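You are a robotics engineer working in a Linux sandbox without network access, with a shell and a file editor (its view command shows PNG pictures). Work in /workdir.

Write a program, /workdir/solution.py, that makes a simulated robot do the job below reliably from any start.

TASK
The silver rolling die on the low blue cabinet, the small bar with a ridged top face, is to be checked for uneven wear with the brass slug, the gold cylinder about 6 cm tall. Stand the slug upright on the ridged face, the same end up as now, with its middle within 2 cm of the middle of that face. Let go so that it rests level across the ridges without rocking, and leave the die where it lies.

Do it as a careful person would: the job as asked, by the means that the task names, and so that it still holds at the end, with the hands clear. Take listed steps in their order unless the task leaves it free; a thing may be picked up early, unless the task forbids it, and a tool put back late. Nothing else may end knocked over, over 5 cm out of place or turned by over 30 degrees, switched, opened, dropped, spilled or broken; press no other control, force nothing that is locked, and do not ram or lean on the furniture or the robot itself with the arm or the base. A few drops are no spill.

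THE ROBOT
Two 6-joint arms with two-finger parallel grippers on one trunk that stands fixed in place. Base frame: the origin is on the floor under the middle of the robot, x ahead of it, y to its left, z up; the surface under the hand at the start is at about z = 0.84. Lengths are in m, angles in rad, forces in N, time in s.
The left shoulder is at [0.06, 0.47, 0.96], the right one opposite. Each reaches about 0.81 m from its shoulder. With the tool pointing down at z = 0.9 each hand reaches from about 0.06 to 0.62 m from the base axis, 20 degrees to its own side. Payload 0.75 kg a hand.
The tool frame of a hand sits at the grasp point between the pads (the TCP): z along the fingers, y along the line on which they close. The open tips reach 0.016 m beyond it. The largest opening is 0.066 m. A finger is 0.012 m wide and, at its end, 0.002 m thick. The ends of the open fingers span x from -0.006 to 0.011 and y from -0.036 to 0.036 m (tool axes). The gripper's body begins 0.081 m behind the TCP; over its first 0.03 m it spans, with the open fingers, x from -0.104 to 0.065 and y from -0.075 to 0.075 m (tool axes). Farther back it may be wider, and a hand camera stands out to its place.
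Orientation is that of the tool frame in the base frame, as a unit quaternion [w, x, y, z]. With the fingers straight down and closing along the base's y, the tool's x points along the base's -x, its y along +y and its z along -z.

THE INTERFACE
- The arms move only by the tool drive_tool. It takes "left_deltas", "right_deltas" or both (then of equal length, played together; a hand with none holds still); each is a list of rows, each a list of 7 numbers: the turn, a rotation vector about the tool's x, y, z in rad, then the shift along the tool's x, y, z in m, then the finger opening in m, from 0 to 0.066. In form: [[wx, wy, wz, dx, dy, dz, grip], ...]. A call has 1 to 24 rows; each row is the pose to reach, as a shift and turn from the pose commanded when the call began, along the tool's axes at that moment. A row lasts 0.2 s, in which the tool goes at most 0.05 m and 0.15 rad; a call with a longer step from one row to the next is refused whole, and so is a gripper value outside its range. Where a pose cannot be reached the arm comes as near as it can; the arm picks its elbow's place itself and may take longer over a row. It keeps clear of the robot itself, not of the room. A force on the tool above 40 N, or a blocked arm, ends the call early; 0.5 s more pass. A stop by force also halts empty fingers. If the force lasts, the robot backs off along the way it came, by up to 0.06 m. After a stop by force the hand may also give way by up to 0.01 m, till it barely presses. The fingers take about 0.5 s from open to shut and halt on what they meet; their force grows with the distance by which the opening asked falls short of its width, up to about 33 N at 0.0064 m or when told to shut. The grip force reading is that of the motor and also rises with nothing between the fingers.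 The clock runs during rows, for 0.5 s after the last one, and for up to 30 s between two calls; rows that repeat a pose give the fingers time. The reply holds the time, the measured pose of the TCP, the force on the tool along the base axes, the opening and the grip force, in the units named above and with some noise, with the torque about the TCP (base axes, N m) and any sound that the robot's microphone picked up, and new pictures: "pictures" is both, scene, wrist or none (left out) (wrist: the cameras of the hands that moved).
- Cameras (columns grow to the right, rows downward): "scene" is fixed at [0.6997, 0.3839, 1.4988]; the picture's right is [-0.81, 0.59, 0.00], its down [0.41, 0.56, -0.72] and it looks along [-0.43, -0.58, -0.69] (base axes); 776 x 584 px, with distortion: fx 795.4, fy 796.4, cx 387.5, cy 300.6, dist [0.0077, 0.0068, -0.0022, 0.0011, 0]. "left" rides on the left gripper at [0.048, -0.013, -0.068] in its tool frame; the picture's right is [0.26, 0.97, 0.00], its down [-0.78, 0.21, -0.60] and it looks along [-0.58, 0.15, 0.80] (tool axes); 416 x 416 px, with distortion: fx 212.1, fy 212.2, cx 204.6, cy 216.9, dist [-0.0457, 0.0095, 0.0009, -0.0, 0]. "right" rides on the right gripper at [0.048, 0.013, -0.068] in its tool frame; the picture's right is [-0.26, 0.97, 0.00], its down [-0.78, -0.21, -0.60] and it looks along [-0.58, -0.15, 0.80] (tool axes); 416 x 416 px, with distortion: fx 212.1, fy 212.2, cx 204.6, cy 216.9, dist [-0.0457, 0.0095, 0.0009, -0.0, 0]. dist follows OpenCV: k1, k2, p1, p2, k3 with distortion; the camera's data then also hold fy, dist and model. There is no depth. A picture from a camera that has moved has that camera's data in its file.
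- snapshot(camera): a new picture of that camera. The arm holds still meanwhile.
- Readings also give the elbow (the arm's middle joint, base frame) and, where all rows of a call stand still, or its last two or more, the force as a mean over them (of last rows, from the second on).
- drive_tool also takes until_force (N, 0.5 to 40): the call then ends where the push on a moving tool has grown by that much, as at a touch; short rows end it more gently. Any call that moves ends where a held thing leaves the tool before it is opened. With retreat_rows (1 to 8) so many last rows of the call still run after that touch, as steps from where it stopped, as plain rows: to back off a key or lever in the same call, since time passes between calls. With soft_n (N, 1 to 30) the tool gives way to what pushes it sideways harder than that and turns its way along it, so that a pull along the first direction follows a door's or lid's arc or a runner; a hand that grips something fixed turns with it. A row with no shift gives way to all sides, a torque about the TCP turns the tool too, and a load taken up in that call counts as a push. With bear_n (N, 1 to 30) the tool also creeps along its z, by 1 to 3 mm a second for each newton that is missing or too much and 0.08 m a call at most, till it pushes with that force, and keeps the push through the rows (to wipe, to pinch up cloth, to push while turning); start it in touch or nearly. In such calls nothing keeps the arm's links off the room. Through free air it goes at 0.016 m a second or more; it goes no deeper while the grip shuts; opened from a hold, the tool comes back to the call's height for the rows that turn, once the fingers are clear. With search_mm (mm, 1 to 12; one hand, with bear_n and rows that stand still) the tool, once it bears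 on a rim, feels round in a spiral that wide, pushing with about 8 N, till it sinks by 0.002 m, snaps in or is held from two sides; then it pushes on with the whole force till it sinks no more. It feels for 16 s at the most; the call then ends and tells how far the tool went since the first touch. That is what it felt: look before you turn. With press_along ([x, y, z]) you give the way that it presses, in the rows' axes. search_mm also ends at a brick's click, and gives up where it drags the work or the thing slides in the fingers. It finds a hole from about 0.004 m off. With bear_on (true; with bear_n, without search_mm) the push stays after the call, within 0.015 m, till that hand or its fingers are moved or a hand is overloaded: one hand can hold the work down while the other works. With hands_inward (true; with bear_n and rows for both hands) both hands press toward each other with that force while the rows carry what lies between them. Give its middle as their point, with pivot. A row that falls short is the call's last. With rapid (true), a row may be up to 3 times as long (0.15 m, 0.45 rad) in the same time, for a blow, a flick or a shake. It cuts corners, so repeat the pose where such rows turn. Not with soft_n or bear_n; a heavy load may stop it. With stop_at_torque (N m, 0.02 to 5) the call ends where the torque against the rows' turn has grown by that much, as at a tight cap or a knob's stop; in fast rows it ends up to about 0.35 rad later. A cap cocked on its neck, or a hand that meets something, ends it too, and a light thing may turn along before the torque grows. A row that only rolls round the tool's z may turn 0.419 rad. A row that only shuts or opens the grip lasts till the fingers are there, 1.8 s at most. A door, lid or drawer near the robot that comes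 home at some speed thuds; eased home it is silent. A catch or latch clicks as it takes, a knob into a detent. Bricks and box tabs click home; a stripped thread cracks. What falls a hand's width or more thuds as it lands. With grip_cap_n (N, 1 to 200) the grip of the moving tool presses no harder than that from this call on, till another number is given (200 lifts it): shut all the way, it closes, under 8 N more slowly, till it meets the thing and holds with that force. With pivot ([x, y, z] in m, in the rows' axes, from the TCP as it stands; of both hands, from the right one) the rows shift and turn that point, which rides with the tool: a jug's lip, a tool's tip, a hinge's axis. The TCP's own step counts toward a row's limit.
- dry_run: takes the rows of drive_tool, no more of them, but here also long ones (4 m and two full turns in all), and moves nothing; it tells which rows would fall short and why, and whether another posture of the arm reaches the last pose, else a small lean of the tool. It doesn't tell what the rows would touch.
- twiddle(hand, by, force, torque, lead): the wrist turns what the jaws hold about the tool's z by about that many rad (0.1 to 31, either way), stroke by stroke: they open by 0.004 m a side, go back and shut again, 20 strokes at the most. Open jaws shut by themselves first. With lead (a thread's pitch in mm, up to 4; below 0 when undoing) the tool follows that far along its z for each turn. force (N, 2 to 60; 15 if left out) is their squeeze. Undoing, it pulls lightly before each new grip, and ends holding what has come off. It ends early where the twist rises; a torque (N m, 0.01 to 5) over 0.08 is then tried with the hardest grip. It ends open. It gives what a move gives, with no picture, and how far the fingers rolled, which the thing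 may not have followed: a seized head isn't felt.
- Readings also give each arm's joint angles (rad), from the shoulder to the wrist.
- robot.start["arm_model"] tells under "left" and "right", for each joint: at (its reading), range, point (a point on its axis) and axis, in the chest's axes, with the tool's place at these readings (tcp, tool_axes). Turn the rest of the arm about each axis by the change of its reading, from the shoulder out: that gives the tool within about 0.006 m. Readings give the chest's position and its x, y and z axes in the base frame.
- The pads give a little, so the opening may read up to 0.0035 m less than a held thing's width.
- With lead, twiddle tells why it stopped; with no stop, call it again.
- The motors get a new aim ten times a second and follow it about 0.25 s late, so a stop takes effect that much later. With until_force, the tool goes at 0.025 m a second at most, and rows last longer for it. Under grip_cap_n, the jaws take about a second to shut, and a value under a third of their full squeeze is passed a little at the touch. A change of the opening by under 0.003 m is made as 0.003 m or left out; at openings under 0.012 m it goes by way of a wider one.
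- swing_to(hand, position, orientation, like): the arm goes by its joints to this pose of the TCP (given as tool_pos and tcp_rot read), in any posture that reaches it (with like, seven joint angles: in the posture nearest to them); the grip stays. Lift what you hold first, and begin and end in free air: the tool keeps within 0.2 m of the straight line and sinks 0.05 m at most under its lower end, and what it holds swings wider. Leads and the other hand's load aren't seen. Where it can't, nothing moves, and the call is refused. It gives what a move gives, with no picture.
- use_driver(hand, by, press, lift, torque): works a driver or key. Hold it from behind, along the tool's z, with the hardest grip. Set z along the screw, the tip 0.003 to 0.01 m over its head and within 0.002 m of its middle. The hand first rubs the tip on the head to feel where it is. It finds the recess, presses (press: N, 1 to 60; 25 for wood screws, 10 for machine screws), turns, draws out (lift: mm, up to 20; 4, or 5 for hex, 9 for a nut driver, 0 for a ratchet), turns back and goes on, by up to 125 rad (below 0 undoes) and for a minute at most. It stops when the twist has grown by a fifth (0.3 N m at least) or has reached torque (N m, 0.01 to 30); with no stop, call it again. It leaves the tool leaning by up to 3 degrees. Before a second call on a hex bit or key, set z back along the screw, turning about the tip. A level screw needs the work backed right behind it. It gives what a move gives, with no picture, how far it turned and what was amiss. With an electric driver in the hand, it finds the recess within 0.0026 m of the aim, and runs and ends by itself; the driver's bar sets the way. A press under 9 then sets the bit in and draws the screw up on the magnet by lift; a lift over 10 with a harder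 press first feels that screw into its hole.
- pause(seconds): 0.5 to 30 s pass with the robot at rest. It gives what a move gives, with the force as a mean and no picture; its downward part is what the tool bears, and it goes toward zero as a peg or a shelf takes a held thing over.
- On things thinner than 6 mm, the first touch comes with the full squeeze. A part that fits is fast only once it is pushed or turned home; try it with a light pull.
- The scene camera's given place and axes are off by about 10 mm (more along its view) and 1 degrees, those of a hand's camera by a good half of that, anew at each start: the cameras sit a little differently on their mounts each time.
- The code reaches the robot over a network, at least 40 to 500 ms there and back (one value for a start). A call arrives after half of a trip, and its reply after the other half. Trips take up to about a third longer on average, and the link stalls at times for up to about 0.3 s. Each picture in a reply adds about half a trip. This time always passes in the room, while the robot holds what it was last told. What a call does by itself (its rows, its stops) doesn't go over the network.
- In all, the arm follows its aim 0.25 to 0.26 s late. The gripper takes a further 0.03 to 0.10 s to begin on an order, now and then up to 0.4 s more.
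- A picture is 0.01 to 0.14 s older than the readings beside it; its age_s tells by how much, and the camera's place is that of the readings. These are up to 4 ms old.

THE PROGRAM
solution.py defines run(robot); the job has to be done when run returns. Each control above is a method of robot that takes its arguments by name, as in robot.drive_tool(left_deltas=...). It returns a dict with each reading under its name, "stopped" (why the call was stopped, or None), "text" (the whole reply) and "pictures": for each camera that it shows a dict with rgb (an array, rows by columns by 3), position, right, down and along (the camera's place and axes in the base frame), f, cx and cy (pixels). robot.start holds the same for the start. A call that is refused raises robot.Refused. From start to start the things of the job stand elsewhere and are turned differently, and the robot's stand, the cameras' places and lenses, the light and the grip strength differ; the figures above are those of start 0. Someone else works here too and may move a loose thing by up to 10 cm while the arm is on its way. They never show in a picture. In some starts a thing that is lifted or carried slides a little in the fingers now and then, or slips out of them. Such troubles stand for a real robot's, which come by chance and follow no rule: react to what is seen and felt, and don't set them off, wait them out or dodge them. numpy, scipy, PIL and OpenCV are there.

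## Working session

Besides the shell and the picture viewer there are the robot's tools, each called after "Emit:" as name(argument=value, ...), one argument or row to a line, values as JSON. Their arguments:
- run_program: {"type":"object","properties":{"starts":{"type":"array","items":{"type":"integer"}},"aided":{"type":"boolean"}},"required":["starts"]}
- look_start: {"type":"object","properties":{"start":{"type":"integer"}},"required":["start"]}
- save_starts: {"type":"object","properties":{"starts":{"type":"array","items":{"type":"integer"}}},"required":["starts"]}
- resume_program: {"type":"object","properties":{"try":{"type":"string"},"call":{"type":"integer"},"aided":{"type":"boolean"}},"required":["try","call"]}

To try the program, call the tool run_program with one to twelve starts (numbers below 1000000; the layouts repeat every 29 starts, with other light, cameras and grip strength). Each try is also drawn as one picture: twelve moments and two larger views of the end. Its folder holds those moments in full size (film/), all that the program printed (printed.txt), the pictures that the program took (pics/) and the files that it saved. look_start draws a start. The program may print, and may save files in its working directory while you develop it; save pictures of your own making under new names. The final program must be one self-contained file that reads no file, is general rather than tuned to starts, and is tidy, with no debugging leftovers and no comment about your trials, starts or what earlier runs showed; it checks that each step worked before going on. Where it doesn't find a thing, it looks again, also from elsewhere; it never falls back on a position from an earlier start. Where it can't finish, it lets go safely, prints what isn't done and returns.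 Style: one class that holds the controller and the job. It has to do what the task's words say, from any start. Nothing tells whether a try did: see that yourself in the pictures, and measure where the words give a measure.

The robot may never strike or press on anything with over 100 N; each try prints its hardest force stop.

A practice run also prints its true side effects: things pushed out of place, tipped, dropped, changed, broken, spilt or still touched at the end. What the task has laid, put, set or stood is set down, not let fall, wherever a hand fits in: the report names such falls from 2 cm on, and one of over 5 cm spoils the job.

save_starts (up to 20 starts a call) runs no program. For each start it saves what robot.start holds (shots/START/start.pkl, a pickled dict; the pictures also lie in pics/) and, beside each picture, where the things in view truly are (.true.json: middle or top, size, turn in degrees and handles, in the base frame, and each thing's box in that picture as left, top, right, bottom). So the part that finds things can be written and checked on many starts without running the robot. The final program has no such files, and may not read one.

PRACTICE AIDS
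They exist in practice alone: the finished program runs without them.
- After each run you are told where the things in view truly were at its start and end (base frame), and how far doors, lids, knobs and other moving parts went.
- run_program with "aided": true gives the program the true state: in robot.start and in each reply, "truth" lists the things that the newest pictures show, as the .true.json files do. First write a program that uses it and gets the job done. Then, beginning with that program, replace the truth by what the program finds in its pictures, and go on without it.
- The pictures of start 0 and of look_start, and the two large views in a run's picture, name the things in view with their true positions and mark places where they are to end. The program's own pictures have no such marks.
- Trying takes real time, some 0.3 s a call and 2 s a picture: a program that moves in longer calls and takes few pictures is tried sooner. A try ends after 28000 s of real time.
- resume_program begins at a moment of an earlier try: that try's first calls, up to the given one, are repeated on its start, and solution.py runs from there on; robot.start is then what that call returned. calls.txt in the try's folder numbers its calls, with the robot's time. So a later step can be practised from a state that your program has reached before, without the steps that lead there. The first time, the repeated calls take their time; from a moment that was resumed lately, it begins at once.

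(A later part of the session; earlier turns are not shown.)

Emit:
run_program(
  starts=[104,105,106,107,108,109,110,111,112,113,114,115],
  aided=true,
)

```text
start 104: the program ran to its end; ended at 91 s after 56 calls; force stops 0; side effects: none; picture: runs/012_start104/film.png
truly, at the start (base frame, m): brass slug middle [0.387, -0.076, 0.87], turned -158.0 degrees; rolling die middle [0.391, 0.027, 0.851], turned -105.0 degrees; steel plate middle [0.363, -0.269, 0.847], turned -86.0 degrees; M10 screw blank middle [0.335, -0.427, 0.868], turned -90.0 degrees; steel plate middle [0.524, -0.267, 0.847], turned -84.0 degrees; M10 screw blank middle [0.41, -0.427, 0.868], turned -90.0 degrees; parts bin middle [0.41, -0.455, 0.877], turned -90.0 degrees; M10 screw blank middle [0.335, -0.483, 0.868], turned -90.0 degrees; M10 screw blank middle [0.41, -0.483, 0.868], turned -90.0 degrees; roller cabinet dies drawer middle [0.418, -0.303, 0.69], slid to 0.0 (shut 0.0, open 0.36)
truly, at the end (base frame, m): brass slug middle [0.391, 0.027, 0.892], turned -149.0 degrees; rolling die middle [0.391, 0.027, 0.851], turned -105.0 degrees; steel plate middle [0.363, -0.269, 0.847], turned -86.0 degrees; steel plate middle [0.524, -0.267, 0.847], turned -84.0 degrees; M10 screw blank middle [0.335, -0.427, 0.868], turned -90.0 degrees; M10 screw blank middle [0.41, -0.427, 0.868], turned -90.0 degrees; parts bin middle [0.41, -0.455, 0.877], turned -90.0 degrees; M10 screw blank middle [0.335, -0.483, 0.868], turned -90.0 degrees; M10 screw blank middle [0.41, -0.483, 0.868], turned -90.0 degrees
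truly, parts that move: roller cabinet dies drawer slides from 0 (shut) to 360 (open) mm: 0 at the start, 0 to 0 on the way, 0 at the end; roller cabinet keys drawer slides from 0 (shut) to 360 (open) mm: 0 at the start, 0 to 0 on the way, 0 at the end
Starting over: the right hand camera does not show the die. / Done: the slug stands on the die, 2 mm from the middle of its face.

start 105: the program ran to its end; ended at 273 s after 160 calls; force stops 0; side effects: none; picture: runs/012_start105/film.png
truly, at the start (base frame, m): brass slug middle [0.587, -0.086, 0.87], turned 78.0 degrees; rolling die middle [0.352, -0.067, 0.851], turned -175.0 degrees; steel plate middle [0.352, -0.225, 0.847], turned -86.0 degrees; steel plate middle [0.513, -0.223, 0.847], turned -84.0 degrees; M10 screw blank middle [0.385, -0.427, 0.868], turned -90.0 degrees; M10 screw blank middle [0.46, -0.427, 0.868], turned -90.0 degrees; parts bin middle [0.46, -0.455, 0.877], turned -90.0 degrees; M10 screw blank middle [0.385, -0.483, 0.868], turned -90.0 degrees; M10 screw blank middle [0.535, -0.427, 0.868], turned -90.0 degrees; M10 screw blank middle [0.46, -0.483, 0.868], turned -90.0 degrees; M10 screw blank middle [0.535, -0.483, 0.868], turned -90.0 degrees; roller cabinet dies drawer middle [0.468, -0.303, 0.69], slid to 0.0 (shut 0.0, open 0.36)
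truly, at the end (base frame, m): brass slug middle [0.352, -0.067, 0.892], turned 103.0 degrees; rolling die middle [0.352, -0.067, 0.851], turned -175.0 degrees; steel plate middle [0.352, -0.225, 0.847], turned -86.0 degrees; steel plate middle [0.513, -0.223, 0.847], turned -84.0 degrees; M10 screw blank middle [0.385, -0.427, 0.868], turned -90.0 degrees; M10 screw blank middle [0.46, -0.427, 0.868], turned -90.0 degrees; M10 screw blank middle [0.385, -0.483, 0.868], turned -90.0 degrees; parts bin middle [0.46, -0.455, 0.877], turned -90.0 degrees; roller cabinet dies drawer middle [0.468, -0.303, 0.69], slid to 0.0 (shut 0.0, open 0.36); M10 screw blank middle [0.535, -0.427, 0.868], turned -90.0 degrees; M10 screw blank middle [0.46, -0.483, 0.868], turned -90.0 degrees; M10 screw blank middle [0.535, -0.483, 0.868], turned -90.0 degrees
truly, parts that move: roller cabinet dies drawer slides from 0 (shut) to 360 (open) mm: 0 at the start, 0 to 0 on the way, 0 at the end; roller cabinet keys drawer slides from 0 (shut) to 360 (open) mm: 0 at the start, 0 to 0 on the way, 0 at the end
Starting over: the right hand camera does not show the die. / Starting over: the right hand camera does not show the die. / Starting over: the right hand camera does not show the die. / Starting over: the right hand camera does not show the die. / Starting over: the right hand camera does not show the die. / Done: the slug stands on the die, 2 mm from the middle of its face.

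start 106: the program ran to its end; ended at 48 s after 25 calls; force stops 0; side effects: none; picture: runs/012_start106/film.png
truly, at the start (base frame, m): brass slug middle [0.502, 0.001, 0.87], turned 9.0 degrees; rolling die middle [0.386, -0.097, 0.851], turned -104.0 degrees; steel plate middle [0.413, -0.292, 0.847], turned -86.0 degrees; M10 screw blank middle [0.385, -0.427, 0.868], turned -90.0 degrees; steel plate middle [0.574, -0.29, 0.847], turned -84.0 degrees; parts bin middle [0.46, -0.455, 0.877], turned -90.0 degrees; M10 screw blank middle [0.385, -0.483, 0.868], turned -90.0 degrees; M10 screw blank middle [0.46, -0.483, 0.868], turned -90.0 degrees; roller cabinet dies drawer middle [0.468, -0.303, 0.69], slid to 0.0 (shut 0.0, open 0.36)
truly, at the end (base frame, m): brass slug middle [0.387, -0.095, 0.892], turned 12.0 degrees; rolling die middle [0.386, -0.097, 0.851], turned -104.0 degrees; steel plate middle [0.413, -0.292, 0.847], turned -86.0 degrees; steel plate middle [0.574, -0.29, 0.847], turned -84.0 degrees; parts bin middle [0.46, -0.455, 0.877], turned -90.0 degrees; roller cabinet dies drawer middle [0.468, -0.303, 0.69], slid to 0.0 (shut 0.0, open 0.36)
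truly, parts that move: roller cabinet dies drawer slides from 0 (shut) to 360 (open) mm: 0 at the start, 0 to 0 on the way, 0 at the end; roller cabinet keys drawer slides from 0 (shut) to 360 (open) mm: 0 at the start, 0 to 0 on the way, 0 at the end
Done: the slug stands on the die, 5 mm from the middle of its face.

start 107: the program ran to its end; ended at 56 s after 28 calls; force stops 0; side effects: none; picture: runs/012_start107/film.png
truly, at the start (base frame, m): brass slug middle [0.535, 0.117, 0.87], turned -14.0 degrees; rolling die middle [0.413, -0.065, 0.851], turned 154.0 degrees; steel plate middle [0.39, -0.175, 0.847], turned -86.0 degrees; steel plate middle [0.551, -0.173, 0.847], turned -84.0 degrees; M10 screw blank middle [0.435, -0.433, 0.868], turned -90.0 degrees; parts bin middle [0.51, -0.405, 0.877], turned -90.0 degrees
truly, at the end (base frame, m): brass slug middle [0.413, -0.067, 0.892], turned -33.0 degrees; rolling die middle [0.413, -0.065, 0.851], turned 154.0 degrees; steel plate middle [0.39, -0.175, 0.847], turned -86.0 degrees; M10 screw blank middle [0.435, -0.433, 0.868], turned -90.0 degrees; M10 screw blank middle [0.435, -0.377, 0.868], turned -90.0 degrees; M10 screw blank middle [0.51, -0.433, 0.868], turned -90.0 degrees; parts bin middle [0.51, -0.405, 0.877], turned -90.0 degrees; M10 screw blank middle [0.51, -0.377, 0.868], turned -90.0 degrees; steel plate middle [0.551, -0.173, 0.847], turned -84.0 degrees; M10 screw blank middle [0.585, -0.433, 0.868], turned -90.0 degrees; M10 screw blank middle [0.585, -0.377, 0.868], turned -90.0 degrees
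truly, parts that move: roller cabinet dies drawer slides from 0 (shut) to 360 (open) mm: 0 at the start, 0 to 0 on the way, 0 at the end; roller cabinet keys drawer slides from 0 (shut) to 360 (open) mm: 0 at the start, 0 to 0 on the way, 0 at the end
Done: the slug stands on the die, 4 mm from the middle of its face.

start 108: the program ran to its end; ended at 37 s after 23 calls; force stops 0; side effects: none; picture: runs/012_start108/film.png
truly, at the start (base frame, m): brass slug middle [0.458, -0.217, 0.87], turned -157.0 degrees; rolling die middle [0.471, -0.129, 0.851], turned -122.0 degrees; steel plate middle [0.363, -0.311, 0.847], turned -86.0 degrees; M10 screw blank middle [0.335, -0.427, 0.868], turned -90.0 degrees; M10 screw blank middle [0.41, -0.427, 0.868], turned -90.0 degrees; parts bin middle [0.41, -0.455, 0.877], turned -90.0 degrees; M10 screw blank middle [0.335, -0.483, 0.868], turned -90.0 degrees; M10 screw blank middle [0.41, -0.483, 0.868], turned -90.0 degrees; M10 screw blank middle [0.485, -0.427, 0.868], turned -90.0 degrees; steel plate middle [0.524, -0.31, 0.847], turned -84.0 degrees; M10 screw blank middle [0.485, -0.483, 0.868], turned -90.0 degrees
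truly, at the end (base frame, m): brass slug middle [0.473, -0.127, 0.892], turned -149.0 degrees; rolling die middle [0.472, -0.128, 0.851], turned -121.0 degrees; steel plate middle [0.363, -0.311, 0.847], turned -86.0 degrees; steel plate middle [0.524, -0.31, 0.847], turned -84.0 degrees; M10 screw blank middle [0.41, -0.427, 0.868], turned -90.0 degrees; M10 screw blank middle [0.335, -0.427, 0.868], turned -90.0 degrees; M10 screw blank middle [0.485, -0.427, 0.868], turned -90.0 degrees; parts bin middle [0.41, -0.455, 0.877], turned -90.0 degrees; M10 screw blank middle [0.41, -0.483, 0.868], turned -90.0 degrees; M10 screw blank middle [0.335, -0.483, 0.868], turned -90.0 degrees; M10 screw blank middle [0.485, -0.483, 0.868], turned -90.0 degrees
Done: the slug stands on the die, 3 mm from the middle of its face.

start 109: the program ran to its end; ended at 42 s after 24 calls; force stops 0; side effects: none; picture: runs/012_start109/film.png
truly, at the start (base frame, m): brass slug middle [0.504, -0.043, 0.87], turned 60.0 degrees; rolling die middle [0.414, -0.043, 0.851], turned -58.0 degrees; steel plate middle [0.406, -0.275, 0.847], turned -86.0 degrees; steel plate middle [0.567, -0.273, 0.847], turned -84.0 degrees; M10 screw blank middle [0.41, -0.477, 0.868], turned -90.0 degrees; M10 screw blank middle [0.335, -0.477, 0.868], turned -90.0 degrees; parts bin middle [0.41, -0.505, 0.877], turned -90.0 degrees; M10 screw blank middle [0.41, -0.533, 0.868], turned -90.0 degrees; M10 screw blank middle [0.485, -0.533, 0.868], turned -90.0 degrees
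truly, at the end (base frame, m): brass slug middle [0.414, -0.042, 0.892], turned 64.0 degrees; rolling die middle [0.414, -0.043, 0.851], turned -58.0 degrees; steel plate middle [0.406, -0.275, 0.847], turned -86.0 degrees; steel plate middle [0.567, -0.273, 0.847], turned -84.0 degrees
Done: the slug stands on the die, 3 mm from the middle of its face.

start 110: the program ran to its end; ended at 50 s after 27 calls; force stops 0; side effects: none; picture: runs/012_start110/film.png
truly, at the start (base frame, m): brass slug middle [0.569, -0.008, 0.87], turned -97.0 degrees; rolling die middle [0.492, -0.082, 0.851], turned 79.0 degrees; steel plate middle [0.413, -0.204, 0.847], turned -86.0 degrees; steel plate middle [0.574, -0.202, 0.847], turned -84.0 degrees; M10 screw blank middle [0.385, -0.477, 0.868], turned -90.0 degrees; parts bin middle [0.46, -0.505, 0.877], turned -90.0 degrees; M10 screw blank middle [0.385, -0.533, 0.868], turned -90.0 degrees
truly, at the end (base frame, m): brass slug middle [0.495, -0.081, 0.892], turned -98.0 degrees; rolling die middle [0.492, -0.082, 0.851], turned 79.0 degrees; steel plate middle [0.413, -0.204, 0.847], turned -86.0 degrees; steel plate middle [0.574, -0.202, 0.847], turned -84.0 degrees; roller cabinet dies drawer middle [0.468, -0.353, 0.69], slid to 0.0 (shut 0.0, open 0.36); parts bin middle [0.46, -0.505, 0.877], turned -90.0 degrees
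truly, parts that move: roller cabinet dies drawer slides from 0 (shut) to 360 (open) mm: 0 at the start, 0 to 0 on the way, 0 at the end
Done: the slug stands on the die, 7 mm from the middle of its face.

start 111: the program ran to its end; ended at 55 s after 28 calls; force stops 0; side effects: none; picture: runs/012_start111/film.png
truly, at the start (base frame, m): brass slug middle [0.452, -0.031, 0.87], turned -58.0 degrees; rolling die middle [0.333, -0.051, 0.851], turned 93.0 degrees; steel plate middle [0.378, -0.225, 0.847], turned -86.0 degrees; steel plate middle [0.539, -0.223, 0.847], turned -84.0 degrees; M10 screw blank middle [0.385, -0.427, 0.868], turned -90.0 degrees; M10 screw blank middle [0.46, -0.427, 0.868], turned -90.0 degrees; M10 screw blank middle [0.385, -0.483, 0.868], turned -90.0 degrees; parts bin middle [0.46, -0.455, 0.877], turned -90.0 degrees
truly, at the end (base frame, m): brass slug middle [0.334, -0.05, 0.892], turned -50.0 degrees; rolling die middle [0.333, -0.051, 0.851], turned 93.0 degrees; steel plate middle [0.378, -0.225, 0.847], turned -86.0 degrees; steel plate middle [0.539, -0.223, 0.847], turned -84.0 degrees; M10 screw blank middle [0.385, -0.427, 0.868], turned -90.0 degrees; M10 screw blank middle [0.46, -0.427, 0.868], turned -90.0 degrees; M10 screw blank middle [0.385, -0.483, 0.868], turned -90.0 degrees; parts bin middle [0.46, -0.455, 0.877], turned -90.0 degrees; roller cabinet dies drawer middle [0.468, -0.303, 0.69], slid to 0.0 (shut 0.0, open 0.36)
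truly, parts that move: roller cabinet dies drawer slides from 0 (shut) to 360 (open) mm: 0 at the start, 0 to 0 on the way, 0 at the end; roller cabinet keys drawer slides from 0 (shut) to 360 (open) mm: 0 at the start, 0 to 0 on the way, 0 at the end
Done: the slug stands on the die, 4 mm from the middle of its face.

start 112: the program ran to its end; ended at 39 s after 27 calls; force stops 0; side effects: none; picture: runs/012_start112/film.png
truly, at the start (base frame, m): brass slug middle [0.522, 0.004, 0.87], turned -14.0 degrees; rolling die middle [0.378, -0.026, 0.851], turned 76.0 degrees; steel plate middle [0.333, -0.225, 0.847], turned -86.0 degrees; steel plate middle [0.494, -0.223, 0.847], turned -84.0 degrees; M10 screw blank middle [0.385, -0.427, 0.868], turned -90.0 degrees; parts bin middle [0.46, -0.455, 0.877], turned -90.0 degrees; M10 screw blank middle [0.385, -0.483, 0.868], turned -90.0 degrees; roller cabinet dies drawer middle [0.468, -0.303, 0.69], slid to 0.0 (shut 0.0, open 0.36); M10 screw blank middle [0.535, -0.483, 0.868], turned -90.0 degrees
truly, at the end (base frame, m): brass slug middle [0.38, -0.027, 0.892], turned -26.0 degrees; rolling die middle [0.378, -0.026, 0.851], turned 76.0 degrees; M10 screw blank middle [0.385, -0.483, 0.868], turned -90.0 degrees; M10 screw blank middle [0.385, -0.427, 0.868], turned -90.0 degrees; parts bin middle [0.46, -0.455, 0.877], turned -90.0 degrees; M10 screw blank middle [0.46, -0.483, 0.868], turned -90.0 degrees; M10 screw blank middle [0.46, -0.427, 0.868], turned -90.0 degrees; steel plate middle [0.333, -0.225, 0.847], turned -86.0 degrees; M10 screw blank middle [0.535, -0.483, 0.868], turned -90.0 degrees; M10 screw blank middle [0.535, -0.427, 0.868], turned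 -90.0 degrees; steel plate middle [0.494, -0.223, 0.847], turned -84.0 degrees
truly, parts that move: roller cabinet dies drawer slides from 0 (shut) to 360 (open) mm: 0 at the start, 0 to 0 on the way, 0 at the end
Done: the slug stands on the die, 5 mm from the middle of its face.

start 113: the program ran to its end; ended at 42 s after 27 calls; force stops 0; side effects: none; picture: runs/012_start113/film.png
truly, at the start (base frame, m): brass slug middle [0.557, -0.132, 0.87], turned 101.0 degrees; rolling die middle [0.519, -0.028, 0.851], turned 110.0 degrees; steel plate middle [0.463, -0.268, 0.847], turned -86.0 degrees; M10 screw blank middle [0.435, -0.377, 0.868], turned -90.0 degrees; M10 screw blank middle [0.435, -0.433, 0.868], turned -90.0 degrees; M10 screw blank middle [0.51, -0.377, 0.868], turned -90.0 degrees; parts bin middle [0.51, -0.405, 0.877], turned -90.0 degrees; M10 screw blank middle [0.51, -0.433, 0.868], turned -90.0 degrees; M10 screw blank middle [0.585, -0.377, 0.868], turned -90.0 degrees; steel plate middle [0.624, -0.266, 0.847], turned -84.0 degrees
truly, at the end (base frame, m): brass slug middle [0.518, -0.028, 0.892], turned 107.0 degrees; rolling die middle [0.519, -0.028, 0.851], turned 110.0 degrees; steel plate middle [0.463, -0.268, 0.847], turned -86.0 degrees; steel plate middle [0.624, -0.266, 0.847], turned -84.0 degrees; M10 screw blank middle [0.435, -0.377, 0.868], turned -90.0 degrees; M10 screw blank middle [0.51, -0.377, 0.868], turned -90.0 degrees; parts bin middle [0.51, -0.405, 0.877], turned -90.0 degrees; M10 screw blank middle [0.585, -0.377, 0.868], turned -90.0 degrees; M10 screw blank middle [0.435, -0.433, 0.868], turned -90.0 degrees; M10 screw blank middle [0.51, -0.433, 0.868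], turned -90.0 degrees; roller cabinet dies drawer middle [0.518, -0.253, 0.69], slid to 0.0 (shut 0.0, open 0.36); M10 screw blank middle [0.585, -0.433, 0.868], turned -90.0 degrees
truly, parts that move: roller cabinet dies drawer slides from 0 (shut) to 360 (open) mm: 0 at the start, 0 to 0 on the way, 0 at the end; roller cabinet keys drawer slides from 0 (shut) to 360 (open) mm: 0 at the start, 0 to 0 on the way, 0 at the end
Done: the slug stands on the die, 3 mm from the middle of its face.

start 114: the program ran to its end; ended at 39 s after 25 calls; force stops 0; side effects: none; picture: runs/012_start114/film.png
truly, at the start (base frame, m): brass slug middle [0.615, -0.116, 0.87], turned -107.0 degrees; rolling die middle [0.48, -0.104, 0.851], turned -56.0 degrees; steel plate middle [0.524, -0.275, 0.847], turned -86.0 degrees; M10 screw blank middle [0.385, -0.477, 0.868], turned -90.0 degrees; M10 screw blank middle [0.46, -0.477, 0.868], turned -90.0 degrees; parts bin middle [0.46, -0.505, 0.877], turned -90.0 degrees; M10 screw blank middle [0.385, -0.533, 0.868], turned -90.0 degrees; M10 screw blank middle [0.46, -0.533, 0.868], turned -90.0 degrees; steel plate middle [0.685, -0.273, 0.847], turned -84.0 degrees; M10 screw blank middle [0.535, -0.533, 0.868], turned -90.0 degrees; roller cabinet dies drawer middle [0.468, -0.352, 0.69], slid to 0.0 (shut 0.0, open 0.36)
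truly, at the end (base frame, m): brass slug middle [0.482, -0.099, 0.892], turned -97.0 degrees; rolling die middle [0.48, -0.104, 0.851], turned -56.0 degrees; steel plate middle [0.524, -0.275, 0.847], turned -86.0 degrees; M10 screw blank middle [0.385, -0.477, 0.868], turned -90.0 degrees; M10 screw blank middle [0.46, -0.477, 0.868], turned -90.0 degrees; steel plate middle [0.685, -0.273, 0.847], turned -84.0 degrees; parts bin middle [0.46, -0.505, 0.877], turned -90.0 degrees; roller cabinet dies drawer middle [0.468, -0.352, 0.69], slid to 0.0 (shut 0.0, open 0.36); M10 screw blank middle [0.385, -0.533, 0.868], turned -90.0 degrees
truly, parts that move: roller cabinet dies drawer slides from 0 (shut) to 360 (open) mm: 0 at the start, 0 to 0 on the way, 0 at the end; roller cabinet keys drawer slides from 0 (shut) to 360 (open) mm: 0 at the start, 0 to 0 on the way, 0 at the end
Done: the slug stands on the die, 8 mm from the middle of its face.

start 115: the program ran to its end; ended at 342 s after 216 calls; force stops 0; side effects: none; picture: runs/012_start115/film.png
truly, at the start (base frame, m): brass slug middle [0.356, 0.039, 0.87], turned -131.0 degrees; rolling die middle [0.419, -0.086, 0.851], turned -128.0 degrees; steel plate middle [0.33, -0.225, 0.847], turned -86.0 degrees; steel plate middle [0.491, -0.223, 0.847], turned -84.0 degrees; M10 screw blank middle [0.385, -0.427, 0.868], turned -90.0 degrees; M10 screw blank middle [0.46, -0.427, 0.868], turned -90.0 degrees
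truly, at the end (base frame, m): brass slug middle [0.371, 0.06, 0.87], turned -133.0 degrees; rolling die middle [0.419, -0.086, 0.851], turned -128.0 degrees; steel plate middle [0.33, -0.225, 0.847], turned -86.0 degrees; steel plate middle [0.491, -0.223, 0.847], turned -84.0 degrees; M10 screw blank middle [0.385, -0.427, 0.868], turned -90.0 degrees; roller cabinet dies drawer middle [0.468, -0.303, 0.69], slid to 0.0 (shut 0.0, open 0.36); M10 screw blank middle [0.46, -0.427, 0.868], turned -90.0 degrees
truly, parts that move: roller cabinet dies drawer slides from 0 (shut) to 360 (open) mm: 0 at the start, 0 to 0 on the way, 0 at the end; roller cabinet keys drawer slides from 0 (shut) to 360 (open) mm: 0 at the start, 0 to 0 on the way, 0 at the end
Starting over: the right hand camera does not show the die. / Starting over: the right hand camera does not show the die. / Starting over: the right hand camera does not show the die. / Starting over: the right hand camera does not show the die. / Starting over: the right hand camera does not show the die. / Starting over: the right hand camera does not show the die. / Starting over: the right hand camera does not show the die. / Starting over: the right hand camera does not show the die. / Not done: the slug does not stand on the middle of the die.
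```

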